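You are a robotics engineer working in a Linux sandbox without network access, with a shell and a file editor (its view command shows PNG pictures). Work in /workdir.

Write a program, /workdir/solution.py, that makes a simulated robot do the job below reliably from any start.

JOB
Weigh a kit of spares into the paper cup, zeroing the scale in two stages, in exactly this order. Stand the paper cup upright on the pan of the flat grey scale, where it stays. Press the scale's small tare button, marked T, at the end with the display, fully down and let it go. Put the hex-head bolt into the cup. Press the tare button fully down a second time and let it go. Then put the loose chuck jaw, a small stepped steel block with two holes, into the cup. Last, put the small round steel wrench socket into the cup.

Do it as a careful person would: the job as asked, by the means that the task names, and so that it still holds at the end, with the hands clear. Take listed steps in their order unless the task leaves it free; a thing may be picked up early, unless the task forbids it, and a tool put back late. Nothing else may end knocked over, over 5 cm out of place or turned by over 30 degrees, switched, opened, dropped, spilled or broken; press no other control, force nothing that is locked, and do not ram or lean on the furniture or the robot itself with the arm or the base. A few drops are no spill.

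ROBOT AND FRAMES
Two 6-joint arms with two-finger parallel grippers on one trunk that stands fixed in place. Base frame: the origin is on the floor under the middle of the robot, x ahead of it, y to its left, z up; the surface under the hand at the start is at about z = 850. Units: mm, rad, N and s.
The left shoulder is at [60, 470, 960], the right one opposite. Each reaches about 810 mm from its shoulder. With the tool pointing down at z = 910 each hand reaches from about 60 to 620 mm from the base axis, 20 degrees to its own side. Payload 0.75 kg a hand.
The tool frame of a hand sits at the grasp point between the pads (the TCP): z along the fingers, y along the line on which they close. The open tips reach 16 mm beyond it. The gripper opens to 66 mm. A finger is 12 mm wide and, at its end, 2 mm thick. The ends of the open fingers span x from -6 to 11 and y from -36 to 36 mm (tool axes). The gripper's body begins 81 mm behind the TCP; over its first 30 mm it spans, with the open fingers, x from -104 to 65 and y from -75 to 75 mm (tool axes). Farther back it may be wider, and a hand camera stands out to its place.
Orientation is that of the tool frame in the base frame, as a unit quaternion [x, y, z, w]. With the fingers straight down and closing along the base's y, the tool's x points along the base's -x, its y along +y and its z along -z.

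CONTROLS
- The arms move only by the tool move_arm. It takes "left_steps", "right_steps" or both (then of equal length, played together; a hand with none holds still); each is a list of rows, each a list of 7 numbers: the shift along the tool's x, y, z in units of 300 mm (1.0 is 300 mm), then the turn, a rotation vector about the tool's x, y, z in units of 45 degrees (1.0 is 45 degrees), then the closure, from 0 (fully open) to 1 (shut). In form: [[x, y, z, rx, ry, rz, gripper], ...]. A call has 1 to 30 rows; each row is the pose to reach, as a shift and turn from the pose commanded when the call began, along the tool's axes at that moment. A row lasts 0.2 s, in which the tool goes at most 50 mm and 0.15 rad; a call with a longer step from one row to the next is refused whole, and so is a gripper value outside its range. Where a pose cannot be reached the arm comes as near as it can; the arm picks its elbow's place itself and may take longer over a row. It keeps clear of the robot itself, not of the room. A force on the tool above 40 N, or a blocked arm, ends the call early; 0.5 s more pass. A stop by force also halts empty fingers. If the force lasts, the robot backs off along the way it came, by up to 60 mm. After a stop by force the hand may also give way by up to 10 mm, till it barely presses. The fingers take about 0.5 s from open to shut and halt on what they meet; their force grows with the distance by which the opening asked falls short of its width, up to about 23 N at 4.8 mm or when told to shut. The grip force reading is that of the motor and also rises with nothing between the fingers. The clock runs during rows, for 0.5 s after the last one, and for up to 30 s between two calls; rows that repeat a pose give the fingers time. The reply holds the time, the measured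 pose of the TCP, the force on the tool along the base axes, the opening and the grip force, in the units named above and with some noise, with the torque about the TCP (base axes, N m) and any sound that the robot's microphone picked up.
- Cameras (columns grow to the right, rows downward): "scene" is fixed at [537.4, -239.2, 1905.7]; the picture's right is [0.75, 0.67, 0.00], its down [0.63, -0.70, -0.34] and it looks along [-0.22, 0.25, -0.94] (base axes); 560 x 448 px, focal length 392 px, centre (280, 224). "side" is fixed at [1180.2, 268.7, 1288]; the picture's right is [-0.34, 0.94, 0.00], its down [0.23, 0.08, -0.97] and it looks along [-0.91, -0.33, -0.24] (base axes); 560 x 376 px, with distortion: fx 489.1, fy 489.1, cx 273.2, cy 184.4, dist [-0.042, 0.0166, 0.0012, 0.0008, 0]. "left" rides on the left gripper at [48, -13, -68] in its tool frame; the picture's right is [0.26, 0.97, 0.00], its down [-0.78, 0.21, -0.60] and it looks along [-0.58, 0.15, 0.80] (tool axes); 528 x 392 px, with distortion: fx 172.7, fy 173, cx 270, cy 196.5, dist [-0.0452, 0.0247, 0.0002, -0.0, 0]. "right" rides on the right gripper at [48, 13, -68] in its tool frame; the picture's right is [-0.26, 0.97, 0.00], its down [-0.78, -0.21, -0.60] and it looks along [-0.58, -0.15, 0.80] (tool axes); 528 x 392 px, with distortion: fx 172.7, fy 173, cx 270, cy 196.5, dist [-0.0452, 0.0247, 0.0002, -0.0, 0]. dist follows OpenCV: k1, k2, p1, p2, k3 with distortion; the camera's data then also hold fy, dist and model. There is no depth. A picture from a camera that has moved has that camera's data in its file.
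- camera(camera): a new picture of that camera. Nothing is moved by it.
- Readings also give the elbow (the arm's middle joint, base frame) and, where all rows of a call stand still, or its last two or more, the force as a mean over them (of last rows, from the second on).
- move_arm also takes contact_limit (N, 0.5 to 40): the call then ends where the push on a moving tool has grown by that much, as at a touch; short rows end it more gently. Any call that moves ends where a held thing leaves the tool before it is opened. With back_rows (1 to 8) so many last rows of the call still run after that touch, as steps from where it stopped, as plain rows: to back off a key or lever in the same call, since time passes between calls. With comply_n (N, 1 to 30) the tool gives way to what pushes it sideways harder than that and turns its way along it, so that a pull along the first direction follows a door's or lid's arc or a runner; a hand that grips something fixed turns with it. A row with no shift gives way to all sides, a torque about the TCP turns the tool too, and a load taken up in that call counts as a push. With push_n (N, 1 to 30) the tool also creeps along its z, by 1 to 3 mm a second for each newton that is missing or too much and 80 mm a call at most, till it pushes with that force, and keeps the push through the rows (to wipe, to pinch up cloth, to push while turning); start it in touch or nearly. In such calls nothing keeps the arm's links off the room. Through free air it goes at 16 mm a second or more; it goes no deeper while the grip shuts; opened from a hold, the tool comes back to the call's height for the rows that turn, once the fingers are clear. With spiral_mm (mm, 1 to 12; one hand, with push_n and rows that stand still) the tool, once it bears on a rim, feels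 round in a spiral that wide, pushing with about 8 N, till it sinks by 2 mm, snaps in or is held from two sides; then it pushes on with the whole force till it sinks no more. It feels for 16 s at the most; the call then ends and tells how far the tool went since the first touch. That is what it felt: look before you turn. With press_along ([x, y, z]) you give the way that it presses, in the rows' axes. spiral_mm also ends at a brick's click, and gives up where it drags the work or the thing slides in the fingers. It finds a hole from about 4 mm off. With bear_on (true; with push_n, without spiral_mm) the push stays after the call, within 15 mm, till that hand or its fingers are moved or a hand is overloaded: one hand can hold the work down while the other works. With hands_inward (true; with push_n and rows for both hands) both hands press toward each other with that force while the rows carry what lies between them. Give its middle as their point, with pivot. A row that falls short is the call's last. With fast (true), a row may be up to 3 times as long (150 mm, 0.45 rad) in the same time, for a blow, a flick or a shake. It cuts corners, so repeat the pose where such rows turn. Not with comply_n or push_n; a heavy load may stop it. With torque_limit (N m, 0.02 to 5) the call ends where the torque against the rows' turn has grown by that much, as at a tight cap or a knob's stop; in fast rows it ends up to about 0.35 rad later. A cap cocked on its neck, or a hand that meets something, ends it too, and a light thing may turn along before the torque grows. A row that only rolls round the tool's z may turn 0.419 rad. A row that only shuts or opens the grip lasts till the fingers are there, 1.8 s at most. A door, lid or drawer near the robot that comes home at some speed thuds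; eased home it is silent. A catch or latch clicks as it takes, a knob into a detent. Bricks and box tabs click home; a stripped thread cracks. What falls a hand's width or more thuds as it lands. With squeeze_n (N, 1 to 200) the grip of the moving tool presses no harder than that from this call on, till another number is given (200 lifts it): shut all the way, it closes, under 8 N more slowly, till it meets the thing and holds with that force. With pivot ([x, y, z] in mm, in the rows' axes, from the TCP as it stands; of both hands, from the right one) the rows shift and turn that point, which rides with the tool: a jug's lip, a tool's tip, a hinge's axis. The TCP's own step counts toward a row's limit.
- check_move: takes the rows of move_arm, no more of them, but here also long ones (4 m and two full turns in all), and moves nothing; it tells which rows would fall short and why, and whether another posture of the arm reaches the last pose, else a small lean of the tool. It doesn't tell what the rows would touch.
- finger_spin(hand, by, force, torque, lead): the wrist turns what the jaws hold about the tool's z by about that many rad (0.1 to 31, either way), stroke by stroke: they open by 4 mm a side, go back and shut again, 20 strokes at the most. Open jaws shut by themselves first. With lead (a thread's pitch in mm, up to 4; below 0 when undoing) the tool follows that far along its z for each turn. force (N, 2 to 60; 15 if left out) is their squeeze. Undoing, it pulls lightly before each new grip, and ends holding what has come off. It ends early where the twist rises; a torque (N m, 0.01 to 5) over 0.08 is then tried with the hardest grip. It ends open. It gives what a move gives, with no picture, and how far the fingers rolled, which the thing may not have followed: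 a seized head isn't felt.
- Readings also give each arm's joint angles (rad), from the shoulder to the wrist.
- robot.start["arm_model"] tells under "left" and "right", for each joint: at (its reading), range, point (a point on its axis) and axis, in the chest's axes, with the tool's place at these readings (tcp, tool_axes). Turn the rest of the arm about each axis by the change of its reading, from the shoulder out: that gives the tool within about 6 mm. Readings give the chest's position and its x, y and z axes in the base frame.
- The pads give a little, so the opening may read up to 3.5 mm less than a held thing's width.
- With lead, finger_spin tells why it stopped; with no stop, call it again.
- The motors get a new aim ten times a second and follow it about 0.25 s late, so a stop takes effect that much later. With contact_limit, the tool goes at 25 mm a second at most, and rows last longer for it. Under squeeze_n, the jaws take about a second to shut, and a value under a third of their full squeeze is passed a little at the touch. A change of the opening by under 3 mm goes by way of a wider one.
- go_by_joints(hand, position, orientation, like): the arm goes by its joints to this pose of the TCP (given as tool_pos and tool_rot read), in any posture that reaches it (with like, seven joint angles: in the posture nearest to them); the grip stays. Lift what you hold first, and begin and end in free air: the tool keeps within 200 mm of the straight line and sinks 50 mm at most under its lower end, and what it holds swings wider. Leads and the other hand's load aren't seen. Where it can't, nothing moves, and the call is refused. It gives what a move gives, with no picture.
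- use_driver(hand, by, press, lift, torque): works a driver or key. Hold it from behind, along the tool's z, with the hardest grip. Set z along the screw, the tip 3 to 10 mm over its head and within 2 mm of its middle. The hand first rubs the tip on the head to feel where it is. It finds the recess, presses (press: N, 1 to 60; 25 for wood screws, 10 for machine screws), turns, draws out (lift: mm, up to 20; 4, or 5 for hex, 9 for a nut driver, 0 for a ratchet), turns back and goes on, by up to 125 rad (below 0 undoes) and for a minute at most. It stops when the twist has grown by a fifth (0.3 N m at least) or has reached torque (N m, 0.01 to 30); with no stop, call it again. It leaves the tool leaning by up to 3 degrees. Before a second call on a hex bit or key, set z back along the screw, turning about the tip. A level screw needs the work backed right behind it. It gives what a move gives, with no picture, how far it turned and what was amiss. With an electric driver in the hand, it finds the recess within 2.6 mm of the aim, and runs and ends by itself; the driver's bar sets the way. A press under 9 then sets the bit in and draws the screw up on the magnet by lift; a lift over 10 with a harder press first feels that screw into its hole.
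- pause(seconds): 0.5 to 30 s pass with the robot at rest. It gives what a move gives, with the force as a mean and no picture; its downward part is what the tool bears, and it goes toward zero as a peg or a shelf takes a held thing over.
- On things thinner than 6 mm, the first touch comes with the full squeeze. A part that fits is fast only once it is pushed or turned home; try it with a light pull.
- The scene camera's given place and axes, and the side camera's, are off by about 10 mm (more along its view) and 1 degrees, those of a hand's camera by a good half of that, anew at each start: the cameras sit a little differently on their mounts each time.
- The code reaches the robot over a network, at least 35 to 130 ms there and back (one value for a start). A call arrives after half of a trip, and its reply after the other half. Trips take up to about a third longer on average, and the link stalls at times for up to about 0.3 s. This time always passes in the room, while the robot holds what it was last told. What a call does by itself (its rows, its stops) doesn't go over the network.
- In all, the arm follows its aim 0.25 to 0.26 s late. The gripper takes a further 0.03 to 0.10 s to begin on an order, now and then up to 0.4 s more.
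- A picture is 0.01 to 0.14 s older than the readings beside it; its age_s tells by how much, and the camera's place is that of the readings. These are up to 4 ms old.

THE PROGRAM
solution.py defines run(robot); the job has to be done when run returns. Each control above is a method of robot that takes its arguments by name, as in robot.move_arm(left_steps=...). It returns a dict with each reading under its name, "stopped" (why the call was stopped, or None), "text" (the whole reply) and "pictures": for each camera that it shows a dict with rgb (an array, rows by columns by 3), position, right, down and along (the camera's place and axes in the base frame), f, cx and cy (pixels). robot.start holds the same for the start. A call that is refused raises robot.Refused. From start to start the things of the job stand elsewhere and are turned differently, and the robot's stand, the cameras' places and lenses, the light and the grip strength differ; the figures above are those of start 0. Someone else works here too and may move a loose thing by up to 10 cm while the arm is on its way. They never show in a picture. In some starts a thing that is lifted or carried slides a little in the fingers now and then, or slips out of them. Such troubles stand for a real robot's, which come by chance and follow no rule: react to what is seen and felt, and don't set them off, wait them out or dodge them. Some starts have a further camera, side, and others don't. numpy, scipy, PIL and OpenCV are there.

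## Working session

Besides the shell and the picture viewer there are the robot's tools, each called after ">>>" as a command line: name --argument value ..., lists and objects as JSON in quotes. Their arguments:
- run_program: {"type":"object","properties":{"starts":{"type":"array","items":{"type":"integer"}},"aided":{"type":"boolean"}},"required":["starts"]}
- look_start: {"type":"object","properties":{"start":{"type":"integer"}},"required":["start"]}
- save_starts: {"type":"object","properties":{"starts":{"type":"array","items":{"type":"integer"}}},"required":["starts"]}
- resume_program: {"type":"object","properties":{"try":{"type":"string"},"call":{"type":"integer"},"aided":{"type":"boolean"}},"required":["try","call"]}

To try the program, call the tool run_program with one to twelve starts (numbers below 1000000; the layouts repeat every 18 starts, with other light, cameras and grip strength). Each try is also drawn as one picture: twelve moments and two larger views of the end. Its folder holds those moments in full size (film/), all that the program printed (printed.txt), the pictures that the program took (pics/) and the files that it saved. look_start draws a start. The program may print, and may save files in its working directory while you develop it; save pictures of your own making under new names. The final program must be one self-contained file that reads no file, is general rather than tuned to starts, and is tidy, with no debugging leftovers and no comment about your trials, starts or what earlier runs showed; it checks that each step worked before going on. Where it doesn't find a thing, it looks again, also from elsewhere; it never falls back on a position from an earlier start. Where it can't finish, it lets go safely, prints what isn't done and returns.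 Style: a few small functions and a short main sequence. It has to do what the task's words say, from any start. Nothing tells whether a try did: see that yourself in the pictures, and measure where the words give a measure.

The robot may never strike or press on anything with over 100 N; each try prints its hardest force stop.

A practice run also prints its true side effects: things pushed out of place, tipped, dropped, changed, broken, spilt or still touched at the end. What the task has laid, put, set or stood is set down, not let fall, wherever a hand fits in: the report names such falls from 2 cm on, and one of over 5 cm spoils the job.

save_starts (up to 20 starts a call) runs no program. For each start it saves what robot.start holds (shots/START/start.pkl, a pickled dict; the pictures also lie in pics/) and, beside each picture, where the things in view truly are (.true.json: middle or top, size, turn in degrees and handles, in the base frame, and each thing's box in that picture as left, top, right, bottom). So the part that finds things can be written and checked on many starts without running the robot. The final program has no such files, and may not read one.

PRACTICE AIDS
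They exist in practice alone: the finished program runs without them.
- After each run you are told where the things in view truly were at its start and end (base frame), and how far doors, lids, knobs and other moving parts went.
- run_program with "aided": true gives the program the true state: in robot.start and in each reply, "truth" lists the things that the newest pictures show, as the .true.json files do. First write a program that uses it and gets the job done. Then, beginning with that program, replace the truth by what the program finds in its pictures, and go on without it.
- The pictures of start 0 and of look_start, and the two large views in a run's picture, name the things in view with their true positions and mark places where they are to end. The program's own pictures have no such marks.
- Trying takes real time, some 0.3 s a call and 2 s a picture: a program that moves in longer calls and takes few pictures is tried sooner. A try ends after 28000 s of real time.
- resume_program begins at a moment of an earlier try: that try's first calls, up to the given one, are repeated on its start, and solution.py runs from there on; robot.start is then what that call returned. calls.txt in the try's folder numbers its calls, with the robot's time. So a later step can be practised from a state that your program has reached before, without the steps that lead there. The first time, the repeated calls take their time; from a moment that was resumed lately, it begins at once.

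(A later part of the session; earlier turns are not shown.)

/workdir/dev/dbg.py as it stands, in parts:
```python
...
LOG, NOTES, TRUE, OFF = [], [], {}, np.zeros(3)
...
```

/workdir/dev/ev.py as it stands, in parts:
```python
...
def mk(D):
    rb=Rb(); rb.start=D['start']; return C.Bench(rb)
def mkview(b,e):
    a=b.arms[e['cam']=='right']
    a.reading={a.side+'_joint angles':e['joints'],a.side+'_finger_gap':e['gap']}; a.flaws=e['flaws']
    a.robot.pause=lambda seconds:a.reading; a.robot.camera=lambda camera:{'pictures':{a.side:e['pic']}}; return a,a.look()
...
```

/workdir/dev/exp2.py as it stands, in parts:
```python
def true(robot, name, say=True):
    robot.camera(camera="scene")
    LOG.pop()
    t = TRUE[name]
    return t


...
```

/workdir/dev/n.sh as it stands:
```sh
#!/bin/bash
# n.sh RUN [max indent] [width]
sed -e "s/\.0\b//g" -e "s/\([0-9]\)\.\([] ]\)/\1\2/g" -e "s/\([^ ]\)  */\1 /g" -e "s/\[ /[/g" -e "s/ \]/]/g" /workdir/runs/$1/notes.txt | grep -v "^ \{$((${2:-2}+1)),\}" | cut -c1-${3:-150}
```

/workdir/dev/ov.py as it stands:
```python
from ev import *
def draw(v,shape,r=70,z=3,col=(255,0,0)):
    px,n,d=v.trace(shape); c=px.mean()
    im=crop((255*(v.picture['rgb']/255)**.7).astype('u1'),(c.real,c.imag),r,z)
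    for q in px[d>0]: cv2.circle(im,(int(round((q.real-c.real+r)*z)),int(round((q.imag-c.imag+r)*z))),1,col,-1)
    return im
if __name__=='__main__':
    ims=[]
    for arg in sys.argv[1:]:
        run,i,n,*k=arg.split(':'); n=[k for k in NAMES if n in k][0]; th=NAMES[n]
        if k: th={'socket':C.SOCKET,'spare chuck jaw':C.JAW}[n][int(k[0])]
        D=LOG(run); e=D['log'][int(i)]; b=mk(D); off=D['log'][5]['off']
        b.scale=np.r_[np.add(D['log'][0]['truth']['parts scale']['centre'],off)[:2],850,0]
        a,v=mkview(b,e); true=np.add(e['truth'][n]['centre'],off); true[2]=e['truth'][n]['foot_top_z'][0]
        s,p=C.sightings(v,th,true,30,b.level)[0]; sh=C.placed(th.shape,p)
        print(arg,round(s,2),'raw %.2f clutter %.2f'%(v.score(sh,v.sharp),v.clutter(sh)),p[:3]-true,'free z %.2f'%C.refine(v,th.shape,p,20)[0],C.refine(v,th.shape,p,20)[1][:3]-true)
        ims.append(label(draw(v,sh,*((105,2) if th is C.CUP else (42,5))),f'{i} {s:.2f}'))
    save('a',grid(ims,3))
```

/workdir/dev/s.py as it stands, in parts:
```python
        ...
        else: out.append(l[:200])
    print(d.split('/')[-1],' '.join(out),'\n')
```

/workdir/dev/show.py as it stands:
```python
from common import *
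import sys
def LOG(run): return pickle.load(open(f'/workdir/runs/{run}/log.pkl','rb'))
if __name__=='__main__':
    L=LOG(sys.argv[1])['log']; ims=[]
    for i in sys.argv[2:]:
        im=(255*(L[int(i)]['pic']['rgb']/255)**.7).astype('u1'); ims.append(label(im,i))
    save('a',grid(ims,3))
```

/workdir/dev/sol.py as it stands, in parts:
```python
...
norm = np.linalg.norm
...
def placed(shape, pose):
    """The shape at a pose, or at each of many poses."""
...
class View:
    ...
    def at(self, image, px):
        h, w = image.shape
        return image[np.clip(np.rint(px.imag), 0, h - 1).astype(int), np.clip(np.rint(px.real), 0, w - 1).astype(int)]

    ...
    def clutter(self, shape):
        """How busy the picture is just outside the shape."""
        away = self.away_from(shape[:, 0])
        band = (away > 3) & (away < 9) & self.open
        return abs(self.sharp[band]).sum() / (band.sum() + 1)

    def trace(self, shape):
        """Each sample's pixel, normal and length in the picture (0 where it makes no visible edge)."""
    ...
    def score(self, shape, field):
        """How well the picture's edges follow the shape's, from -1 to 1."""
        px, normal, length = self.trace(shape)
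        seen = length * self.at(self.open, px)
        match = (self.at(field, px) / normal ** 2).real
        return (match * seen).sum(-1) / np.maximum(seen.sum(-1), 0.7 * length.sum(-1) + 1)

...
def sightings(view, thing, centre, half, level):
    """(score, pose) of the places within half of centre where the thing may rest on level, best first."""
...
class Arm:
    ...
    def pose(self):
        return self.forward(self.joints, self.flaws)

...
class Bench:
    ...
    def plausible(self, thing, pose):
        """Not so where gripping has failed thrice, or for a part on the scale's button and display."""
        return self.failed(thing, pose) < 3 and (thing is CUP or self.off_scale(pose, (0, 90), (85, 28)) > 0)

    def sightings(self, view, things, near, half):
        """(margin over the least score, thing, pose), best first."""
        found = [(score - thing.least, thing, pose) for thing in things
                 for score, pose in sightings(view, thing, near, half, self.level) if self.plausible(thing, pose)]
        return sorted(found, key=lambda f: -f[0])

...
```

```bash
cd /workdir; python3 dev/s.py 017
```

```text
017_start44 S:.68 SURVEY 0 23:.71 24:.70 g3.4 <cup 398,-43,924 t0> 25:.66 STAN| panel0.82[2 -1 1] g0.0 click PRES| 27:.33 28:.33 29:.33 30:none(F.10[212. 114.]) 31:none(F.09[225. 121.]) 32:none(F.23[227. 78.]) 33:none(F.15[214. -458.]) 34:none(F.18[176. -459.]) 35:none(F.21[18. -47.]) !reach#139 !reach#142 SURVEY 0 48:.50 !reach#180 49:.61 g8.4 FAKESLIP bolt ! #194 ['heard: thud']#194 MISSED in carry_part #194 <olt 550,-217,857 t60> 50:.46 51:.43 52:.41 53:.56 g8.4 <olt 392,-47,1035 t58> 54:.61 g0.0 !reach#229 <olt 395,-43,890 t54> 55:.51 PUT_| panel0.73[3 -1 1] g0.0 click PRES| 57:.54 58:.57 g20.2 FAKESLIP chuck jaw ! #263 ['heard: thud']#263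 MISSED in carry_part #263 <olt 396,-45,889 t51> <jaw 402,-56,911 t18> 59:.04(F.35[395. 62.]) 59[1]:none(F.44[308. 18.]) 59[2]:none(F.45[308. 21.]) 59[3]:none(F.34[40. 62.]) 59[4]:none(F.35[308. 32.]) 60:-.06(F.26[387. 62.]) 60[1]:none(F.32[396. 66.]) 60[2]:none(F.30[395. 66.]) 60[3]:-.03(F.42[39. 62.]) 60[4]:none(F.26[377. 62.]) 61:none(F.22[307. 48.]) 61[1]:none(F.44[307. 39.]) 61[2]:none(F.43[307. 44.]) 61[3]:none(F.23[307. 46.]) 61[4]:none(F.35[327. 6.]) 62[2]:none(F.09[32. 15.]) 63[2]:none(F.14[321. 19.]) MISSED in pick #282 64:none(F.30[397. 64.]) 64[1]:none(F.32[397. 6.]) 64[2]:none(F.29[224. 77.]) 64[3]:-.12(F.41[392. 63.]) 64[4]:none(F.27[377. 63.]) 65:none(F.16[376. 71.]) 65[1]:none(F.31[397. 7.]) 65[2]:none(F.33[39. 71.]) 65[3]:-.12(F.16[379. 71.]) 65[4]:none(F.12[236. -108.]) 66:none(F.27[392. 77.]) 66[1]:none(F.33[223. 12.]) 66[2]:none(F.31[226. 121.]) 66[3]:none(F.10[224. 116.]) 66[4]:none(F.31[243. 135.]) 67:none(F.14[238. -238.]) 67[1]:none(F.38[22. -244.]) 67[2]:none(F.38[236. -251.]) 67[3]:none(F.18[238. -232.]) 67[4]:none(F.39[22. -248.]) 68:none(F.13[238. -214.]) 68[1]:none(F.30[236. -221.]) 68[2]:none(F.38[236. -221.]) 68[3]:none(F.16[237. -222.]) 68[4]:none(F.27[219. -231.]) 69:none(F.01[233. -16.]) 69[1]:none(F.08[20. -39.]) 69[2]:none(F.05[201. 2.]) 69[3]:none(F.04[368. -48.]) 69[4]:none(F-.00[198. -5.]) 70:.18(F.13[304. -97.]) 70[1]:.16(F.31[307. -101.]) 70[2]:.09(F.33[307. -96.]) 70[3]:.11(F.15[304. -95.]) 70[4]:.10(F.26[324. -98.]) 71:none(F.14[305. -92.]) 71[1]:none(F.30[324. -4.]) 71[2]:none(F.31[324. -87.]) 71[3]:none(F.14[305. -92.]) 71[4]:none(F.30[308. 4.]) 72:none(F.10[32. -106.]) 72[1]:none(F.24[40. -143.]) 72[2]:none(F.22[32. -45.]) 72[3]:none(F.09[394. 54.]) 72[4]:none(F.16[32. 37.]) 73:-.09(F.17[388. -123.]) 73[1]:-.02(F.28[373. -124.])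 73[2]:none(F.28[355. -124.]) 73[3]:none(F.21[407. -124.]) 73[4]:-.07(F.22[335. -139.]) 74:none(F.14[304. -81.]) 74[1]:none(F.17[356. -68.]) 74[2]:none(F.29[307. -74.]) 74[3]:-.09(F.04[353. -74.]) 74[4]:none(F.16[307. -75.]) 75:none(F.19[336. -126.]) 75[1]:none(F.30[332. -124.]) 75[2]:none(F.28[335. -125.]) 75[3]:none(F.18[331. -127.]) 75[4]:none(F.19[317. -134.]) SURVEY 0 88:none(F.15[174. 295.]) 88[1]:none(F.38[176. 295.]) 88[2]:none(F.37[176. 301.]) 88[3]:none(F.13[243. 341.]) 88[4]:none(F.25[177. 301.]) 89:none(F-.05[191. 147.]) 89[1]:none(F.08[239. 353.]) 89[2]:none(F.15[189. 198.]) 89[3]:none(F-.03[187. 216.]) 89[4]:none(F.03[204. 334.]) 90:none(F.19[221. 31.]) 90[1]:none(F.31[241. 307.]) 90[2]:none(F.25[241. 305.]) 90[3]:none(F.18[24. 303.]) 90[4]:none(F.18[242. 317.]) 91:.16(F.15[354. 58.]) 91[1]:.17(F.28[304. -91.]) 91[2]:.18(F.29[306. -96.]) 91[3]:.10(F.17[343. 7.]) 91[4]:.12(F.23[324. -102.]) 92:none(F.15[306. 15.]) 92[1]:none(F.34[309. 12.]) 92[2]:none(F.34[309. 37.]) 92[3]:none(F.15[305. -93.]) 92[4]:none(F.32[309. -13.]) 93:none(F.14[321. -106.]) 93[1]:none(F.21[321. -6.]) 93[2]:none(F.21[32. -52.]) 93[3]:-.10(F.22[391. 56.]) 93[4]:none(F.10[522. -44.]) 94:none(F.10[216. -332.]) 94[1]:none(F.25[234. -328.]) 94[2]:none(F.23[218. -333.]) 94[3]:none(F.07[213. -322.]) 94[4]:none(F.18[231. -324.]) 95:none(F.05[231. -293.]) 95[1]:none(F.20[234. -288.]) 95[2]:none(F.35[234. -296.]) 95[3]:none(F.14[335. -252.]) 95[4]:none(F.15[19. -148.]) 96:none(F.15[326. -254.]) 96[1]:none(F.11[184. -76.]) 96[2]:none(F.12[185. -74.]) 96[3]:none(F.13[337. -254.]) 96[4]:none(F.10[335. -254.]) SURVEY 1 109:-.17(F.26[40. 63.]) 109[1]:none(F.34[402. 68.]) 109[2]:none(F.34[396. 68.]) 109[3]:none(F.41[393. 64.]) 109[4]:none(F.32[378. 64.]) 110:-.08(F.16[392. 69.]) 110[1]:none(F.39[398.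 7.]) 110[2]:none(F.32[391. 7.]) 110[3]:-.07(F.15[383. 7.]) 110[4]:none(F.16[221. -107.]) 111:none(F.27[393. 75.]) 111[1]:none(F.23[226. 114.]) 111[2]:none(F.23[226. 124.]) 111[3]:none(F.08[227. 116.]) 111[4]:none(F.25[236. 132.]) 112:.15(F.17[34. 49.]) 112[1]:.15(F.28[308. -5.]) 112[2]:.19(F.28[305. -81.]) 112[3]:.06(F.14[424. -38.]) 112[4]:.08(F.27[322. -96.]) 113:none(F.16[325. -113.]) 113[1]:none(F.30[323. -81.]) 113[2]:none(F.28[323. -8.]) 113[3]:-.03(F.17[324. -112.]) 113[4]:none(F.29[324. 19.]) 114:none(F.10[32. -11.]) 114[1]:none(F.23[378. -126.]) 114[2]:none(F.20[392. -126.]) 114[3]:-.10(F.08[357. 58.]) 114[4]:none(F.22[369. -126.]) SURVEY -1 127:none(F.14[173. 202.]) 127[1]:none(F.34[175. 197.]) 127[2]:none(F.38[241. 244.]) 127[3]:none(F.12[242. 244.]) 127[4]:none(F.40[224. 25.]) 128:none(F.05[341. 79.]) 128[1]:none(F.15[183. 223.]) 128[2]:none(F.17[183. 221.]) 128[3]:none(F.09[183. 243.]) 128[4]:none(F-.04[189. 19.]) 129:none(F.07[212. 129.]) 129[1]:none(F.37[241. 208.]) 129[2]:none(F.35[173. 218.]) 129[3]:none(F.04[209. 225.]) 129[4]:none(F.38[19. 23.]) 130:-.12(F.20[407. -124.]) 130[1]:-.09(F.34[354. -125.]) 130[2]:-.01(F.31[354. -139.]) 130[3]:-.12(F.21[405. -125.]) 130[4]:none(F.36[344. -14.]) 131:.07(F.02[443. -128.]) 131[1]:.15(F.14[34. -129.]) 131[2]:.11(F.13[462. -126.]) 131[3]:.04(F.07[342. -126.]) 131[4]:.10(F.10[462. -129.]) 132:-.11(F.14[409. -14.]) 132[1]:none(F.35[364. -125.]) 132[2]:none(F.34[364. -125.]) 132[3]:-.06(F.16[359. -126.]) 132[4]:none(F.18[345. -139.]) 133:none(F.30[401. 72.]) 133[1]:none(F.19[389. 77.]) 133[2]:none(F.15[513. 256.]) 133[3]:none(F.18[382. 65.]) 133[4]:none(F.10[506. 263.]) 134:none(F.07[511. 271.]) 134[1]:none(F.16[484. 9.]) 134[2]:none(F.09[479. 16.]) 134[3]:none(F.00[502. 17.]) 134[4]:none(F.13[476. 21.]) 135:none(F.06[51.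 223.]) 135[1]:none(F.16[502. 232.]) 135[2]:none(F.16[506. 225.]) 135[3]:none(F.13[509. 221.]) 135[4]:none(F.21[502. 238.]) 136[4]:none(F-.02[213. 252.]) 137[4]:none(F.01[218. 251.]) MISSED in pick #514 138:none(F.19[172. 331.]) 138[1]:none(F.42[175. 336.]) 138[2]:none(F.39[175. 337.]) 138[3]:none(F.06[242. 373.]) 138[4]:none(F.31[175. 34.]) 139:none(F.04[186. 157.]) 139[1]:none(F.22[278. 37.]) 139[2]:none(F.23[257. 368.]) 139[3]:none(F.04[185. 225.]) 139[4]:none(F.28[27. 368.]) 140:none(F.13[219. 337.]) 140[1]:none(F.42[188. 333.]) 140[2]:none(F.41[188. 33.]) 140[3]:none(F.10[191. 331.]) 140[4]:none(F.28[171. 349.]) 141:none(F.25[34. 364.]) 141[1]:none(F.40[341. 364.]) 141[2]:none(F.41[332. 364.]) 141[3]:none(F.25[345. 364.]) 141[4]:none(F.36[327. 382.]) 142:none(F.17[289. 363.]) 142[1]:none(F.47[291. 365.]) 142[2]:none(F.48[292. 365.]) 142[3]:none(F.26[295. 363.]) 142[4]:none(F.42[278. 366.]) 143:none(F.05[517. 48.]) 143[1]:none(F.28[274. 368.]) 143[2]:none(F.27[277. 368.]) 143[3]:none(F.12[278. 369.]) 143[4]:none(F.14[276. 368.]) 144:none(F.16[171. 52.]) 144[1]:none(F.37[175. 223.]) 144[2]:none(F.39[176. 22.]) 144[3]:none(F.16[242. 252.]) 144[4]:none(F.30[224. 252.]) 145:none(F.08[343. 81.]) 145[1]:none(F.17[192. 217.]) 145[2]:none(F.15[182. -3.]) 145[3]:none(F.06[183. 241.]) 145[4]:none(F.02[19. 19.]) 146:none(F.04[212. 129.]) 146[1]:none(F.34[173. 217.]) 146[2]:none(F.37[174. 22.]) 146[3]:none(F.03[24. 214.]) 146[4]:none(F.28[174. 235.]) 147:none(F.17[258. 367.]) 147[1]:none(F.36[259. 366.]) 147[2]:none(F.37[256. 369.]) 147[3]:none(F.14[245. 483.]) 147[4]:none(F.33[243. 369.]) 148:none(F.11[279. 367.]) 148[1]:none(F.26[306. 367.]) 148[2]:none(F.24[277. 367.]) 148[3]:none(F.10[252. 367.]) 148[4]:none(F.24[298. 369.]) 149:none(F.10[186. 379.]) 149[1]:none(F.31[186. 427.])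 149[2]:none(F.24[186. 425.]) 149[3]:none(F.14[185. 387.]) 149[4]:none(F.14[213. 457.]) 150[2]:none(F.29[273. 382.]) 151[2]:none(F.30[274. 381.]) MISSED in pick #559 152:none(F.12[226. 469.]) 152[1]:none(F.40[228. 479.]) 152[2]:none(F.34[256. 366.]) 152[3]:none(F.13[226. 482.]) 152[4]:none(F.33[248. 382.]) 153:none(F.13[283. 366.]) 153[1]:none(F.28[256. 382.]) 153[2]:none(F.28[256. 366.]) 153[3]:none(F.18[255. 366.]) 153[4]:none(F.21[309. 383.]) 154:none(F.11[19. 308.]) 154[1]:none(F.31[242. 427.]) 154[2]:none(F.27[242. 427.]) 154[3]:none(F.08[24. 429.]) 154[4]:none(F.15[187. 314.]) 155:none(F.19[352. 364.]) 155[1]:none(F.40[324. 381.]) 155[2]:none(F.42[324. 366.]) 155[3]:none(F.24[33. 365.]) 155[4]:none(F.34[316. 367.]) 156:none(F.19[291. 363.]) 156[1]:none(F.47[289. 365.]) 156[2]:none(F.42[286. 365.]) 156[3]:none(F.24[298. 363.]) 156[4]:none(F.40[279. 366.]) 157:none(F.04[516. 48.]) 157[1]:none(F.29[276. 368.]) 157[2]:none(F.27[276. 368.]) 157[3]:none(F.12[278. 369.]) 157[4]:none(F.14[275. 368.]) 158:none(F.18[172. 215.]) 158[1]:none(F.40[175. 223.]) 158[2]:none(F.39[175. 221.]) 158[3]:none(F.15[241. 252.]) 158[4]:none(F.30[175. 226.]) 159:none(F.07[342. 79.]) 159[1]:none(F.15[184. 221.]) 159[2]:none(F.16[184. 216.]) 159[3]:none(F.03[184. 218.]) 159[4]:none(F.02[181. 8.]) 160:none(F.17[172. 226.]) 160[1]:none(F.35[241. 21.]) 160[2]:none(F.37[174. 22.]) 160[3]:none(F.02[24. 214.]) 160[4]:none(F.28[19. 228.]) 161:none(F.16[256. 366.]) 161[1]:none(F.34[259. 369.]) 161[2]:none(F.37[257. 369.]) 161[3]:none(F.13[262. 367.]) 161[4]:none(F.31[244. 385.]) 162:none(F.10[30. 366.]) 162[1]:none(F.26[26. 366.]) 162[2]:none(F.24[256. 367.]) 162[3]:none(F.11[252. 367.]) 162[4]:none(F.22[283. 369.]) 163:none(F.10[187. 383.]) 163[1]:none(F.33[186. 428.]) 163[2]:none(F.22[186. 423.]) 163[3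]:none(F.10[186. 373.]) 163[4]:none(F.12[168. 437.]) 164[1]:none(F.26[27. 382.]) 165[1]:none(F.26[27. 381.]) MISSED in pick #604 166:none(F.13[246. 385.]) 166[1]:none(F.38[257. 382.]) 166[2]:none(F.34[228. 486.]) 166[3]:none(F.13[263. 384.]) 166[4]:none(F.31[247. 382.]) 167:none(F.12[283. 367.]) 167[1]:none(F.28[256. 383.]) 167[2]:none(F.27[257. 367.]) 167[3]:none(F.19[255. 366.]) 167[4]:none(F.20[329. 384.]) 168:none(F.05[239. 433.]) 168[1]:none(F.31[241. 43.]) 168[2]:none(F.26[242. 402.]) 168[3]:none(F.09[239. 432.]) 168[4]:none(F.16[222. 441.]) 169:none(F.22[324. 364.]) 169[1]:none(F.38[326. 38.]) 169[2]:none(F.40[326. 364.]) 169[3]:none(F.22[328. 364.]) 169[4]:none(F.36[317. 366.]) 170:none(F.22[292. 363.]) 170[1]:none(F.50[295. 366.]) 170[2]:none(F.48[291. 366.]) 170[3]:none(F.23[297. 363.]) 170[4]:none(F.39[281. 366.]) 171:none(F.05[518. 48.]) 171[1]:none(F.29[274. 368.]) 171[2]:none(F.27[277. 368.]) 171[3]:none(F.12[278. 369.]) 171[4]:none(F.15[275. 368.]) 172:none(F.19[172. 222.]) 172[1]:none(F.41[174. 218.]) 172[2]:none(F.41[174. 225.]) 172[3]:none(F.19[172. 215.]) 172[4]:none(F.29[175. 228.]) 173:none(F.06[184. 23.]) 173[1]:none(F.17[184. 221.]) 173[2]:none(F.18[184. 216.]) 173[3]:none(F.07[184. 236.]) 173[4]:none(F.02[181. -5.]) 174:none(F.04[212. 129.]) 174[1]:none(F.32[241. 213.]) 174[2]:none(F.37[173. 223.]) 174[3]:none(F.06[209. 225.]) 174[4]:none(F.29[174. 234.]) 175:none(F.16[259. 366.]) 175[1]:none(F.34[26. 366.]) 175[2]:none(F.32[256. 366.]) 175[3]:none(F.14[245. 48.]) 175[4]:none(F.33[244. 383.]) 176:none(F.09[289. 367.]) 176[1]:none(F.25[26. 368.]) 176[2]:none(F.27[255. 368.]) 176[3]:none(F.11[251. 368.]) 176[4]:none(F.22[281. 37.]) 177:none(F.10[218. 449.]) 177[1]:none(F.31[186. 428.]) 177[2]:none(F.21[186. 404.]) 177[3]:none(F.09[186. 401.]) 177[4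]:none(F.14[214. 46.]) 178[1]:none(F.26[297. 382.]) 179[1]:none(F.27[275. 382.]) MISSED in pick #649 180:none(F.13[225. 468.]) 180[1]:none(F.39[228. 487.]) 180[2]:none(F.37[256. 366.]) 180[3]:none(F.14[286. 366.]) 180[4]:none(F.32[247. 382.]) 181:none(F.11[284. 366.]) 181[1]:none(F.30[255. 382.]) 181[2]:none(F.29[256. 366.]) 181[3]:none(F.18[254. 365.]) 181[4]:none(F.21[336. 383.]) 182:none(F.04[189. 30.]) 182[1]:none(F.27[241. 431.]) 182[2]:none(F.28[241. 427.]) 182[3]:none(F.08[239. 433.]) 182[4]:none(F.14[187. 316.]) 183:none(F.25[334. 364.]) 183[1]:none(F.38[33. 365.]) 183[2]:none(F.39[323. 364.]) 183[3]:none(F.23[332. 364.]) 183[4]:none(F.34[32. 382.]) 184:none(F.22[292. 363.]) 184[1]:none(F.41[295. 364.]) 184[2]:none(F.48[291. 366.]) 184[3]:none(F.24[297. 363.]) 184[4]:none(F.37[283. 38.]) 185:none(F.07[517. 481.]) 185[1]:none(F.29[275. 368.]) 185[2]:none(F.27[279. 368.]) 185[3]:none(F.11[285. 369.]) 185[4]:none(F.15[278. 368.]) 186:none(F.19[172. 217.]) 186[1]:none(F.37[175. 224.]) 186[2]:none(F.38[175. 219.]) 186[3]:none(F.13[242. 25.]) 186[4]:none(F.29[176. 224.]) 187:none(F.02[342. 78.]) 187[1]:none(F.16[184. 221.]) 187[2]:none(F.16[184. 216.]) 187[3]:none(F.06[184. 231.]) 187[4]:none(F.06[165. 48.]) 188:none(F.03[212. 129.]) 188[1]:none(F.33[241. 21.]) 188[2]:none(F.37[173. 22.]) 188[3]:none(F.01[24. 214.]) 188[4]:none(F.30[19. 229.]) 189:none(F.13[258. 366.]) 189[1]:none(F.35[26. 366.]) 189[2]:none(F.37[257. 369.]) 189[3]:none(F.14[245. 483.]) 189[4]:none(F.32[243. 369.]) 190:none(F.11[286. 367.]) 190[1]:none(F.25[26. 367.]) 190[2]:none(F.27[255. 368.]) 190[3]:none(F.13[251. 367.]) 190[4]:none(F.21[278. 369.]) 191:none(F.10[188. 375.]) 191[1]:none(F.29[187. 425.]) 191[2]:none(F.20[186. 399.]) 191[3]:none(F.10[186. 381.]) 191[4]:none(F.14[215. 458.]) SURVEY 0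 204:none(F.22[277. 365.]) 204[1]:none(F.39[272. 366.]) 204[2]:none(F.43[26. 365.]) 204[3]:none(F.17[249. 367.]) 204[4]:none(F.36[255. 382.]) 205:none(F.14[272. 366.]) 205[1]:none(F.32[259. 365.]) 205[2]:none(F.31[24. 349.]) 205[3]:none(F.13[241. 362.]) 205[4]:none(F.24[237. 383.]) 206:none(F.06[243. 393.]) 206[1]:none(F.24[242. 404.]) 206[2]:none(F.27[242. 40.]) 206[3]:none(F.10[242. 389.]) 206[4]:none(F.25[224. 41.]) 207:none(F.26[391. 363.]) 207[1]:none(F.40[388. 363.]) 207[2]:none(F.42[382. 363.]) 207[3]:none(F.24[389. 363.]) 207[4]:none(F.36[374. 364.]) 208:none(F.21[344. 362.]) 208[1]:none(F.41[346. 362.]) 208[2]:none(F.41[343. 362.]) 208[3]:none(F.24[346. 362.]) 208[4]:none(F.44[328. 379.]) 209:none(F.08[571. 50.]) 209[1]:none(F.33[33. 367.]) 209[2]:none(F.34[331. 367.]) 209[3]:none(F.16[334. 368.]) 209[4]:none(F.16[33. 367.]) 210:none(F.09[177. 529.]) 210[1]:none(F.37[18. 523.]) 210[2]:none(F.34[18. 523.]) 210[3]:none(F.15[246. 57.]) 210[4]:none(F.32[227. 462.]) 211:none(F.10[194. 531.]) 211[1]:none(F.25[194. 528.]) 211[2]:none(F.33[125. 491.]) 211[3]:none(F.12[186. 537.]) 211[4]:none(F.34[13. 477.]) 212:none(F.05[196. 543.]) 212[1]:none(F.15[286. 637.]) 212[2]:none(F.23[309. 652.]) 212[3]:none(F.02[198. 566.]) 212[4]:none(F.30[186. 56.]) 213[4]:none(F.03[31. 369.]) 214[4]:none(F.07[325. 388.]) MISSED in pick #759 215:none(F.19[263. 366.]) 215[1]:none(F.32[278. 366.]) 215[2]:none(F.31[259. 366.]) 215[3]:none(F.18[249. 366.]) 215[4]:none(F.31[252. 383.]) 216:none(F.15[446. 363.]) 216[1]:none(F.30[255. 366.]) 216[2]:none(F.30[255. 366.]) 216[3]:none(F.13[256. 365.]) 216[4]:none(F.24[439. 383.]) 217:none(F.04[243. 426.]) 217[1]:none(F.29[242. 427.]) 217[2]:none(F.28[242. 401.]) 217[3]:none(F.10[224. 417.]) 217[4]:none(F.17[241. 435.]) 218:none(F.14[306. 364.]) 218[1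]:none(F.33[262. 366.]) 218[2]:none(F.31[28. 366.]) 218[3]:none(F.17[248. 366.]) 218[4]:none(F.31[252. 382.]) 219:none(F.13[27. 365.]) 219[1]:none(F.32[257. 365.]) 219[2]:none(F.36[24. 349.]) 219[3]:none(F.12[258. 364.]) 219[4]:none(F.26[239. 382.]) 220:none(F.06[243. 393.]) 220[1]:none(F.27[242. 406.]) 220[2]:none(F.30[242. 401.]) 220[3]:none(F.12[242. 389.]) 220[4]:none(F.23[225. 421.]) 221:none(F.20[395. 363.]) 221[1]:none(F.40[386. 363.]) 221[2]:none(F.42[378. 363.]) 221[3]:none(F.24[387. 363.]) 221[4]:none(F.37[373. 38.]) 222:none(F.21[344. 362.]) 222[1]:none(F.41[354. 362.]) 222[2]:none(F.44[346. 362.]) 222[3]:none(F.24[346. 362.]) 222[4]:none(F.40[335. 363.]) 223:none(F.06[515. 479.]) 223[1]:none(F.33[33. 366.]) 223[2]:none(F.33[33. 366.]) 223[3]:none(F.15[332. 368.]) 223[4]:none(F.15[331. 366.]) 224:none(F.11[178. 526.]) 224[1]:none(F.35[18. 518.]) 224[2]:none(F.34[181. 523.]) 224[3]:none(F.18[18. 523.]) 224[4]:none(F.33[228. 456.]) 225:none(F.10[193. 532.]) 225[1]:none(F.26[185. 491.]) 225[2]:none(F.35[125. 492.]) 225[3]:none(F.11[185. 536.]) 225[4]:none(F.33[13. 478.]) 226:none(F.02[196. 543.]) 226[1]:none(F.15[298. 645.]) 226[2]:none(F.22[304. 65.]) 226[3]:none(F.03[276. 653.]) 226[4]:none(F.26[186. 559.]) SURVEY 0 239:none(F.18[279. 365.]) 239[1]:none(F.38[259. 368.]) 239[2]:none(F.40[258. 365.]) 239[3]:none(F.23[272. 365.]) 239[4]:none(F.35[25. 366.]) 240:none(F.13[28. 365.]) 240[1]:none(F.32[257. 365.]) 240[2]:none(F.35[24. 348.]) 240[3]:none(F.14[257. 364.]) 240[4]:none(F.25[439. 382.]) 241:none(F.05[242. 392.]) 241[1]:none(F.27[243. 404.]) 241[2]:none(F.30[243. 40.]) 241[3]:none(F.11[242. 403.]) 241[4]:none(F.25[225. 412.]) 242:none(F.22[38. 381.]) 242[1]:none(F.44[379. 379.]) 242[2]:none(F.43[387. 379.]) 242[3]:none(F.25[375. 381.]) 242[4]:none(F.36[372.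 378.]) 243:none(F.20[333. 38.]) 243[1]:none(F.46[327. 378.]) 243[2]:none(F.44[333. 378.]) 243[3]:none(F.23[334. 38.]) 243[4]:none(F.36[328. 362.]) 244:none(F.10[516. 481.]) 244[1]:none(F.35[33. 366.]) 244[2]:none(F.41[33. 366.]) 244[3]:none(F.18[336. 368.]) 244[4]:none(F.19[33. 386.]) 245:none(F.19[172. 325.]) 245[1]:none(F.41[175. 32.]) 245[2]:none(F.36[175. 329.]) 245[3]:none(F.06[197. 343.]) 245[4]:none(F.29[175. 327.]) 246:none(F-.07[191. 148.]) 246[1]:none(F.12[191. 199.]) 246[2]:none(F.11[19. 197.]) 246[3]:none(F-.04[187. 217.]) 246[4]:none(F.00[183. 151.]) 247:none(F.21[221. 315.]) 247[1]:none(F.25[242. 312.]) 247[2]:none(F.24[242. 306.]) 247[3]:none(F.15[22. 314.]) 247[4]:none(F.18[241. 328.]) 248[1]:none(F.32[308. 365.]) 249[1]:none(F.30[307. 365.]) MISSED in pick #869 250:none(F.18[263. 366.]) 250[1]:none(F.31[287. 366.]) 250[2]:none(F.30[271. 366.]) 250[3]:none(F.18[247. 366.]) 250[4]:none(F.29[251. 383.]) 251:none(F.13[449. 363.]) 251[1]:none(F.33[257. 365.]) 251[2]:none(F.31[258. 365.]) 251[3]:none(F.13[258. 365.]) 251[4]:none(F.19[246. 383.]) 252:none(F.05[243. 428.]) 252[1]:none(F.28[242. 429.]) 252[2]:none(F.31[242. 401.]) 252[3]:none(F.09[241. 428.]) 252[4]:none(F.18[24. 435.]) 253:none(F.18[263. 365.]) 253[1]:none(F.34[262. 365.]) 253[2]:none(F.32[257. 365.]) 253[3]:none(F.17[266. 365.]) 253[4]:none(F.30[252. 368.]) 254:none(F.12[277. 365.]) 254[1]:none(F.31[257. 365.]) 254[2]:none(F.33[241. 348.]) 254[3]:none(F.09[258. 364.]) 254[4]:none(F.24[238. 382.]) 255:none(F.06[244. 422.]) 255[1]:none(F.26[243. 422.]) 255[2]:none(F.26[243. 401.]) 255[3]:none(F.10[243. 409.]) 255[4]:none(F.20[224. 413.]) 256:none(F.20[512. 271.]) 256[1]:none(F.44[381. 379.]) 256[2]:none(F.40[377. 381.]) 256[3]:none(F.31[38. 382.]) 256[4]:none(F.38[367. 365.]) 257:none(F.19[333.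 381.]) 257[1]:none(F.46[333. 378.]) 257[2]:none(F.43[332. 378.]) 257[3]:none(F.23[341. 38.]) 257[4]:none(F.35[329. 362.]) 258:none(F.08[515. 481.]) 258[1]:none(F.35[333. 367.]) 258[2]:none(F.39[334. 367.]) 258[3]:none(F.18[33. 369.]) 258[4]:none(F.16[331. 367.]) 259:none(F.20[173. 324.]) 259[1]:none(F.42[175. 32.]) 259[2]:none(F.39[175. 326.]) 259[3]:none(F.06[242. 342.]) 259[4]:none(F.31[175. 33.]) 260:none(F-.03[187. 214.]) 260[1]:none(F.07[191. 198.]) 260[2]:none(F.18[19. 193.]) 260[3]:none(F-.01[187. 215.]) 260[4]:none(F.03[195. 346.]) 261:none(F.19[221. 315.]) 261[1]:none(F.25[241. 314.]) 261[2]:none(F.23[241. 311.]) 261[3]:none(F.12[219. 305.]) 261[4]:none(F.19[242. 322.]) real 4948 cpu 1636 

017_start46 S:.66 SURVEY 0 23:.69 24:.68 g6.8 <cup 480,-7,924 t0> 25:.63 26:.64 27:.64 28:.51 g3.2 <cup 427,-60,924 t0> 29:.74 STAN| panel0.81[1 -1 3] g0.0 click PRES| 31:.65 32:.58 g8.4 FAKESLIP bolt ! #152 ['heard: thud']#152 MISSED in carry_part #152 <olt 484,-395,859 t0> 33:.67 34:.56 g8.4 <olt 427,-61,1025 t9> 35:.69 g0.0 !reach#182 <olt 428,-60,894 t12> 36:.56 PUT_| panel0.75[1 -2 3] g0.0 click PRES| 38:.56 39:.45 g20.1 FAKESLIP chuck jaw ! #216 ['heard: thud']#216 MISSED in carry_part #216 <olt 428,-60,888 t14> <jaw 435,-66,910 t17> 40:-.19(F.33[451. 24.]) 40[1]:none(F.36[453. 26.]) 40[2]:none(F.37[446. 26.]) 40[3]:-.11(F.34[441. 23.]) 40[4]:none(F.23[426. 26.]) 41:-.10(F.38[448. 2.]) 41[1]:none(F.44[451. 24.]) 41[2]:none(F.41[444. 24.]) 41[3]:-.10(F.34[442. 2.]) 41[4]:none(F.29[441. 23.]) 42:.02(F.17[529. 42.]) 42[1]:none(F.24[376. -41.]) 42[2]:none(F.24[36. -13.]) 42[3]:-.05(F.17[443. 22.]) 42[4]:none(F.23[376. 33.]) 43:.76 PUT_| 44:.82 45:.70 g22.0 FAKESLIP socket ! #245 ['heard: thud']#245 MISSED in carry_part #245 <ket 498,-150,882 t180> 46:.36 46[1]:.39 47:.12 47[1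]:.23(F.20[357. -57.]) 48:none(F.07[375. -163.]) 48[1]:-.03(F.19[444. -167.]) 49:none(F.08[596. -32.]) 49[1]:none(F-.04[40. -179.]) 50:none(F.10[588. -32.]) 50[1]:none(F.03[587. -325.]) 51:none(F.09[591. -317.]) 51[1]:none(F.04[587. -315.]) 52:.28 52[1]:.23(F.12[401. -169.]) 53:.20 53[1]:.10(F.09[371. -137.]) 54:.11(F.09[377. -168.]) 54[1]:.21(F.11[381. -17.]) SURVEY 0 67:.56 67[1]:.34 68:.58 g22.0 <ket 424,-72,1039 t160> 69:.57 g0.0 !reach#339 <jaw 437,-68,908 t19> <ket 417,-50,906 t107> 70:.58 PUT_| real 1216 cpu 194 

017_start48 S:.55 SURVEY 0 23:.66 24:.69 g2.9 <cup 360,8,924 t0> 25:.72 STAN| panel0.85[1 -2 3] g0.0 click PRES| 27:.67 !reach#112 28:.57 g8.3 FAKESLIP bolt ! #123 ['heard: thud']#123 MISSED in carry_part #123 <olt 497,-126,859 t0> 29:.66 !reach#127 30:.57 g8.3 MISSED in carry_part #138 <olt 512,-138,859 t0> 31:.64(F.29[422. -57.]) !reach#142 32:.62 g8.5 <olt 357,8,1032 t13> 33:.67 g0.0 !reach#167 !reach#168 !reach#169 <cup 357,9,924 t0> <olt 357,9,893 t9> 34:.55 PUT_| panel0.84[1 -2 4] g0.0 click PRES| 36:.46 37:.42 g20.2 FAKESLIP chuck jaw ! #203 ['heard: thud']#203 MISSED in carry_part #203 <cup 355,11,924 t0> <olt 356,10,890 t20> <jaw 344,14,911 t29> 38:.17(F.18[267. -13.]) 38[1]:.10(F.38[317. -68.]) 38[2]:.08(F.42[321. -68.]) 38[3]:.01(F.19[326. -69.]) 38[4]:.15(F.31[306. -5.]) 39:-.20(F.06[271. -53.]) 39[1]:none(F.23[29. -68.]) 39[2]:none(F.22[26. 72.]) 39[3]:-.12(F.11[268. -1.]) 39[4]:none(F.25[291. -81.]) 40:-.22(F.13[355. -51.]) 40[1]:none(F.25[325. -52.]) 40[2]:none(F.23[376. -52.]) 40[3]:none(F.15[358. -51.]) 40[4]:none(F.17[283. 99.]) 41:.48 PUT_| 42:.83 43:.71 g23.6 FAKESLIP socket ! #231 ['heard: thud']#231 MISSED in carry_part #231 <ket 545,-51,861 t90> 44:none(F.16[236. -63.]) 44[1]:none(F.32[275. -109.]) 45:none(F.33[238. -144.]) 45[1]:none(F.37[289.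 -144.]) 46:none(F.04[301. -52.]) 46[1]:none(F-.04[288. -175.]) 47:none(F.06[212. -201.]) 47[1]:none(F.28[275. -337.]) 48:none(F.18[274. -317.]) 48[1]:none(F.26[20. -277.]) 49:none(F-.05[289. -118.]) 49[1]:none(F.02[24. -28.]) 50:.51 50[1]:.38 51:.46 g12.6 <ket 350,3,1024 t79> 52:.58 g0.0 !reach#278 <ket 372,5,891 t25> 53:.51 PUT_| real 987 cpu 174 

017_start49 S:.60(F.30[60. 184.]) SURVEY 0 23:.70 24:.67 g1.9 <cup 404,9,924 t0> 25:.68 STAN| panel0.86[-1 -3 3] g0.0 click PRES| 27:.56 28:.52 g8.5 FAKESLIP bolt ! #125 ['heard: thud']#125 MISSED in carry_part #125 <olt 441,-139,855 t172> 29:.49 30:.56 g8.5 <olt 399,3,1033 t152> <jaw 454,-189,868 t0> 31:.64 g0.0 <cup 403,6,924 t0> <olt 403,7,887 t150> 32:.55 PUT_| panel0.88[-1 -2 2] g0.0 click PRES| 34:.70 35:.71 g20.4 FAKESLIP chuck jaw MISSED in carry_part #186 <cup 390,37,924 t0> <olt 390,38,887 t149> <jaw 494,-98,860 t90> 36:.17(F.13[366. -5.]) 36[1]:.38(F.33[324. -67.]) 36[2]:.44 36[3]:.19(F.12[322. -66.]) 36[4]:none(F.32[341. -84.]) 37:none(F.29[323. -128.]) 37[1]:none(F.34[325. -122.]) 37[2]:none(F.33[325. -123.]) 37[3]:.09(F.25[323. -121.]) 37[4]:none(F.31[342. -137.]) 38:none(F.05[374. 81.]) 38[1]:none(F.14[374. 92.]) 38[2]:none(F.10[373. 9.]) 38[3]:none(F.04[397. 37.]) 38[4]:none(F.10[356. 92.]) 39:.56 PUT_| 40:.83 41:.70 g21.8 FAKESLIP socket ! #214 ['heard: thud, thud']#214 MISSED in carry_part #214 <cup 386,50,924 t0> <olt 387,50,887 t149> <ket 154,119,60 t180> 42:none(F.10[353. -46.]) 42[1]:none(F.26[339. -99.]) 43:none(F.30[274. -112.]) 43[1]:none(F.36[293. -112.]) 44:none(F.13[307. 53.]) 44[1]:none(F.19[372. -55.]) 45:none(F.12[282. -214.]) 45[1]:none(F.30[327. -325.]) 46:none(F.22[262. -276.]) 46[1]:none(F.29[51. -11.]) 47:none(F.07[504. -115.]) 47[1]:none(F.25[511. -115.]) 48:none(F.33[365. 135.]) 48[1]:.07(F.26[402.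 135.]) 49:none(F.21[406. 139.]) 49[1]:none(F.33[258. 61.]) 50:none(F.27[362. 141.]) 50[1]:none(F.38[195. 18.]) SURVEY 0 63:none(F.86[367. 134.]) 63[1]:none(F.46[368. 134.]) 64:none(F.31[362. 134.]) 64[1]:none(F.36[433. 134.]) 65:none(F.60[367. 138.]) 65[1]:none(F.52[436. 138.]) SURVEY 1 SURVEY -1 90:none(F.88[368. 134.]) 90[1]:none(F.45[366. 134.]) 91:none(F.44[365. 135.]) 91[1]:none(F.44[435. 135.]) 92:none(F.65[368. 138.]) 92[1]:none(F.41[369. 135.]) 93:none(F.23[274. -154.]) 93[1]:none(F.58[275. -152.]) 94[1]:none(F.13[282. -145.]) 95[1]:none(F.08[258. -169.]) MISSED in pick #387 96:none(F.09[203. -177.]) 96[1]:none(F.18[218. -166.]) 97:none(F.13[189. -24.]) 97[1]:none(F.22[175. -245.]) 98:none(F.28[262. -243.]) 98[1]:none(F.66[262. -242.]) 99[1]:none(F.11[274. -229.]) 100[1]:none(F.05[281. -26.]) MISSED in pick #405 101:none(F.02[296. -359.]) 101[1]:none(F.13[209. -227.]) 102:none(F.14[192. -331.]) 102[1]:none(F.30[175. -324.]) 103:none(F.11[246. -281.]) 103[1]:none(F.40[251. -297.]) 104:none(F.16[279. -152.]) 104[1]:none(F.52[279. -151.]) 105:none(F.16[19. -183.]) 105[1]:none(F.35[188. -183.]) 106:none(F.02[181. -3.]) 106[1]:none(F.34[234. -199.]) 107[1]:none(F.11[287. -131.]) 108[1]:none(F.07[292. -167.]) MISSED in pick #432 109:none(F.10[203. -154.]) 109[1]:none(F.18[222. -163.]) 110:none(F.19[19. -239.]) 110[1]:none(F.20[191. -239.]) 111:none(F.26[263. -241.]) 111[1]:none(F.60[263. -24.]) 112[1]:none(F.10[277. -257.]) 113[1]:none(F.08[278. -225.]) MISSED in pick #450 114:none(F.03[199. -235.]) 114[1]:none(F.17[183. -295.]) 115:none(F.16[19. -33.]) 115[1]:none(F.34[18. -317.]) 116:none(F.08[247. -28.]) 116[1]:none(F.38[251. -295.]) 117:none(F.13[279. -153.]) 117[1]:none(F.35[278. -151.]) 118:none(F.30[188. -182.]) 118[1]:none(F.36[187. -182.]) 119:none(F.06[182.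 -27.]) 119[1]:none(F.35[235. -197.]) SURVEY 0 132:none(F.22[213. -208.]) 132[1]:none(F.28[213. -211.]) 133:none(F.16[207. -275.]) 133[1]:none(F.33[22. -288.]) 134:none(F.03[286. -251.]) 134[1]:none(F.24[276. -267.]) SURVEY 1 147:none(F.12[212. -275.]) 147[1]:none(F.14[213. -275.]) 148:none(F.15[202. -348.]) 148[1]:none(F.28[20. -353.]) 149:none(F.09[285. -381.]) 149[1]:none(F.25[278. -324.]) 150:none(F.29[266. -288.]) 150[1]:none(F.59[266. -288.]) 151[1]:none(F.09[262. -306.]) 152[1]:none(F.07[267. -299.]) MISSED in pick #574 153:none(F.04[275. -182.]) 153[1]:none(F.16[272. -187.]) 154:none(F.18[322. -398.]) 154[1]:none(F.42[26. -368.]) 155:none(F.04[27. -382.]) 155[1]:none(F.35[243. -321.]) 156:none(F.10[22. -297.]) 156[1]:none(F.10[242. -285.]) 157:none(F.14[29. -407.]) 157[1]:none(F.25[197. -359.]) 158:none(F.08[273. -323.]) 158[1]:none(F.23[278. -323.]) 159:none(F.21[267. -288.]) 159[1]:none(F.62[267. -289.]) 160[1]:none(F.15[279. -30.]) 161[1]:none(F.06[282. -269.]) MISSED in pick #604 162:none(F.02[296. -371.]) 162[1]:none(F.17[273. -183.]) 163:none(F.18[262. -321.]) 163[1]:none(F.42[262. -369.]) 164:none(F.08[242. -322.]) 164[1]:none(F.33[244. -321.]) 165:none(F.11[212. -278.]) 165[1]:none(F.10[214. -277.]) 166:none(F.18[289. -405.]) 166[1]:none(F.27[198. -355.]) 167:none(F.17[274. -323.]) 167[1]:none(F.22[271. -323.]) 168:none(F.20[266. -288.]) 168[1]:none(F.54[265. -288.]) 169:none(F.10[322. -366.]) 169[1]:none(F.22[19. -188.]) 170:none(F.23[101. -382.]) 170[1]:none(F.34[211. -328.]) 171[1]:none(F.19[28. -297.]) 172[1]:none(F.11[282. -285.]) MISSED in pick #640 173:none(F-.03[209. -254.]) 173[1]:none(F.19[271. -186.]) 174:none(F.14[232. -379.]) 174[1]:none(F.35[26. -369.]) 175:none(F.10[27. -379.]) 175[1]:none(F.34[241. -32.]) 176:none(F.13[213. -277.]) 176[1]:none(F.09[243.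 -284.]) 177:none(F.14[289. -405.]) 177[1]:none(F.24[202. -35.]) 178:none(F.03[273. -325.]) 178[1]:none(F.24[278. -324.]) 179:none(F.22[267. -287.]) 179[1]:none(F.54[267. -288.]) 180:none(F.16[189. -371.]) 180[1]:none(F.23[189. -189.]) 181:none(F.22[10. -381.]) 181[1]:none(F.31[23. -328.]) SURVEY 0 SURVEY 1 206:none(F.09[31. -376.]) 206[1]:none(F.16[22. -207.]) 207:none(F.18[289. -404.]) 207[1]:none(F.27[203. -349.]) 208:none(F.15[275. -32.]) 208[1]:none(F.23[278. -32.]) SURVEY -1 real 2763 cpu 356 
```

```bash
cd /workdir/dev; sed -i "s/' '.join(out),/' '.join(out)[:int(__import__('os').environ.get('W',1300))],/" s.py; ./n.sh 017_start44 4 | grep -E "see (2[789]) bolt" | cut -c1-120;  ./n.sh 017_start48 4 | grep -A12 "see 30 bolt" | cut -c1-125 | tail -9
cat > ev5.py <<'E'
from ev import *
def feats(v,sh):
    px,n,l=v.trace(sh); w=l*v.at(v.open,px); m=(v.at(v.sharp,px)/n**2).real; W=w.sum()+1e-9; s=(m*w).sum()/W
    u=px-(px*w).sum()/W; u=u/(abs(u)+1e-9)
    return dict(raw=v.score(sh,v.sharp),cl=v.clutter(sh),side=abs((w*(m-s)*u).sum())/W,dirn=abs((w*(m-s)*n**2).sum())/W,vis=W/l.sum())
ALL={'bolt':C.BOLT,'spare chuck jaw':C.JAW,'socket':C.SOCKET}
def one(job):
  run,idx,names=job
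  D=LOG(run); b=mk(D); off=D['log'][5]['off']; out=[]
  b.scale=np.r_[np.add(D['log'][0]['truth']['parts scale']['centre'],off)[:2],850,0]
  for i in idx:
    e=D['log'][i]
    if e['cam']=='scene' or e['gap']<60: continue
    a,v=mkview(b,e); tips,ax=a.pose(); h=tips[2]-850; c=tips+ax[:,2]*h/-ax[2,2]
    for n,ks in names.items():
      t=e['truth'][n]; true=np.add(t['centre'],off)
      for k in ks:
        th=ALL[n][k]
        for s,p in C.sightings(v,th,c,130 if h>100 else 40,b.level)[:4]:
            if not b.plausible(th,p): continue
            d=np.linalg.norm(p[:2]-true[:2]) if t['foot_top_z'][0]<860 else 999
            out.append(dict(run=run,i=i,n=n,k=k,d=d,tilt=t['tilt'],xy=p[:2]-off[:2],h=h,off=np.linalg.norm(p[:2]-c[:2]),**feats(v,C.placed(th.shape,p))))
  return out
J,S,B='spare chuck jaw','socket','bolt'
jobs=[('017_start44',list(range(59,76))+[88,92,109,110,127,138,141,142,143,156,170,208,243],{J:[0,1,4]}),('017_start49',list(range(36,39))+list(range(51,57))+list(range(66,72))+[46,47]+list(range(78,84)),{J:[1,2]}),
('017_start49',range(93,120),{S:[0,1]}),('014_start44',range(42,72),{S:[0,1]})]
jobs+=[(r,[12,13,14,15,16,18,21,22,27,28,29,30,31,32,33,36,37,38],{B:[0],J:[0],S:[0]}) for r in ('013_start47','013_start39','013_start25','012_start35','012_start31','010_start27')]
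if __name__=='__main__':
    with Pool(2) as P: R=sum(P.map(one,jobs,1),[])
    pickle.dump(R,open('r5.pkl','wb')); print(len(R))
E
time OMP_NUM_THREADS=1 python3 ev5.py
```

```text
  see 27 bolt h130 HIT 0.33 [-3.4 4.3 0] -1 false 0.17 [457 -132]
  see 28 bolt h130 HIT 0.33 [-9.2 -0.9 0] -2 false 0.01 [421 -133]
  see 29 bolt h130 HIT 0.33 [-4.5 3.1 0] -6 false 0.21 [473 -84]
    r to [501 -122 864] err [-0.1 0.7 0] [-0.2 0.1 0.1] F [4 2 5] gap 29.9 t 214.8 #133
    r to [501 -122 854] err [-0.1 0.1 -0.7] [-0 -0.2 0.1] F [3 3 4] gap 29.9 t 215.6 #134
  grip 0 -> 8.3 #135
PICK #135
    r to [501 -122 914] err [-2.2 -0.4 -18.6] [-1 1.3 -0.2] F [-2 -0 -7] gap 8.3 t 218.6 #136
    r to [501 -122 914] err [0.9 0.9 -3.4] [-0.3 0.1 -0.2] F [2 0 -8] gap 8.3 t 219.6 #137
MISSED in carry_part #138
    r to [483 -138 1038] err [2.4 0.9 6.1] [0.8 -0.6 -0.3] F [21 17 7] gap 66.1 t 222.3 #139
  TRUE bolt [512, -138, 859] yaw 48 tilt 0 z [850, 867]multiprocessing.pool.RemoteTraceback: 
"""
Traceback (most recent call last):
  File "/workdir/dev/ev5.py", line 12, in one
    e=D['log'][i]
      ~~~~~~~~^^^
IndexError: list index out of range
"""

The above exception was the direct cause of the following exception:

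Traceback (most recent call last):
  File "/workdir/dev/ev5.py", line 29, in <module>
    with Pool(2) as P: R=sum(P.map(one,jobs,1),[])
                             ~~~~~^^^^^^^^^^^^
IndexError: list index out of range

real	5m29.124s
user	10m45.887s
sys	0m1.726s
```

```bash
cd /workdir/dev; sed -i "s/    e=D\['log'\]\[i\]$/    if i>=len(D['log']): continue\n    e=D['log'][i]/" ev5.py; python3 ov.py 017_start44:27:bolt 017_start44:28:bolt 017_start44:48:bolt; time OMP_NUM_THREADS=1 python3 ev5.py
```

```text
017_start44:27:bolt 0.34 raw 0.38 clutter 0.06 [-3.95  4.15  0.  ] free z 0.42 [  4.45  13.   -40.18]
017_start44:28:bolt 0.33 raw 0.41 clutter 0.12 [-9.24 -0.9   0.  ] free z 0.43 [ -1.01   9.94 -20.97]
017_start44:48:bolt 0.47 raw 0.51 clutter 0.06 [-1.99  2.92  0.  ] free z 0.50 [  3.99   8.48 -30.65]
1939
real	5m25.082s
user	10m38.809s
sys	0m1.375s
```

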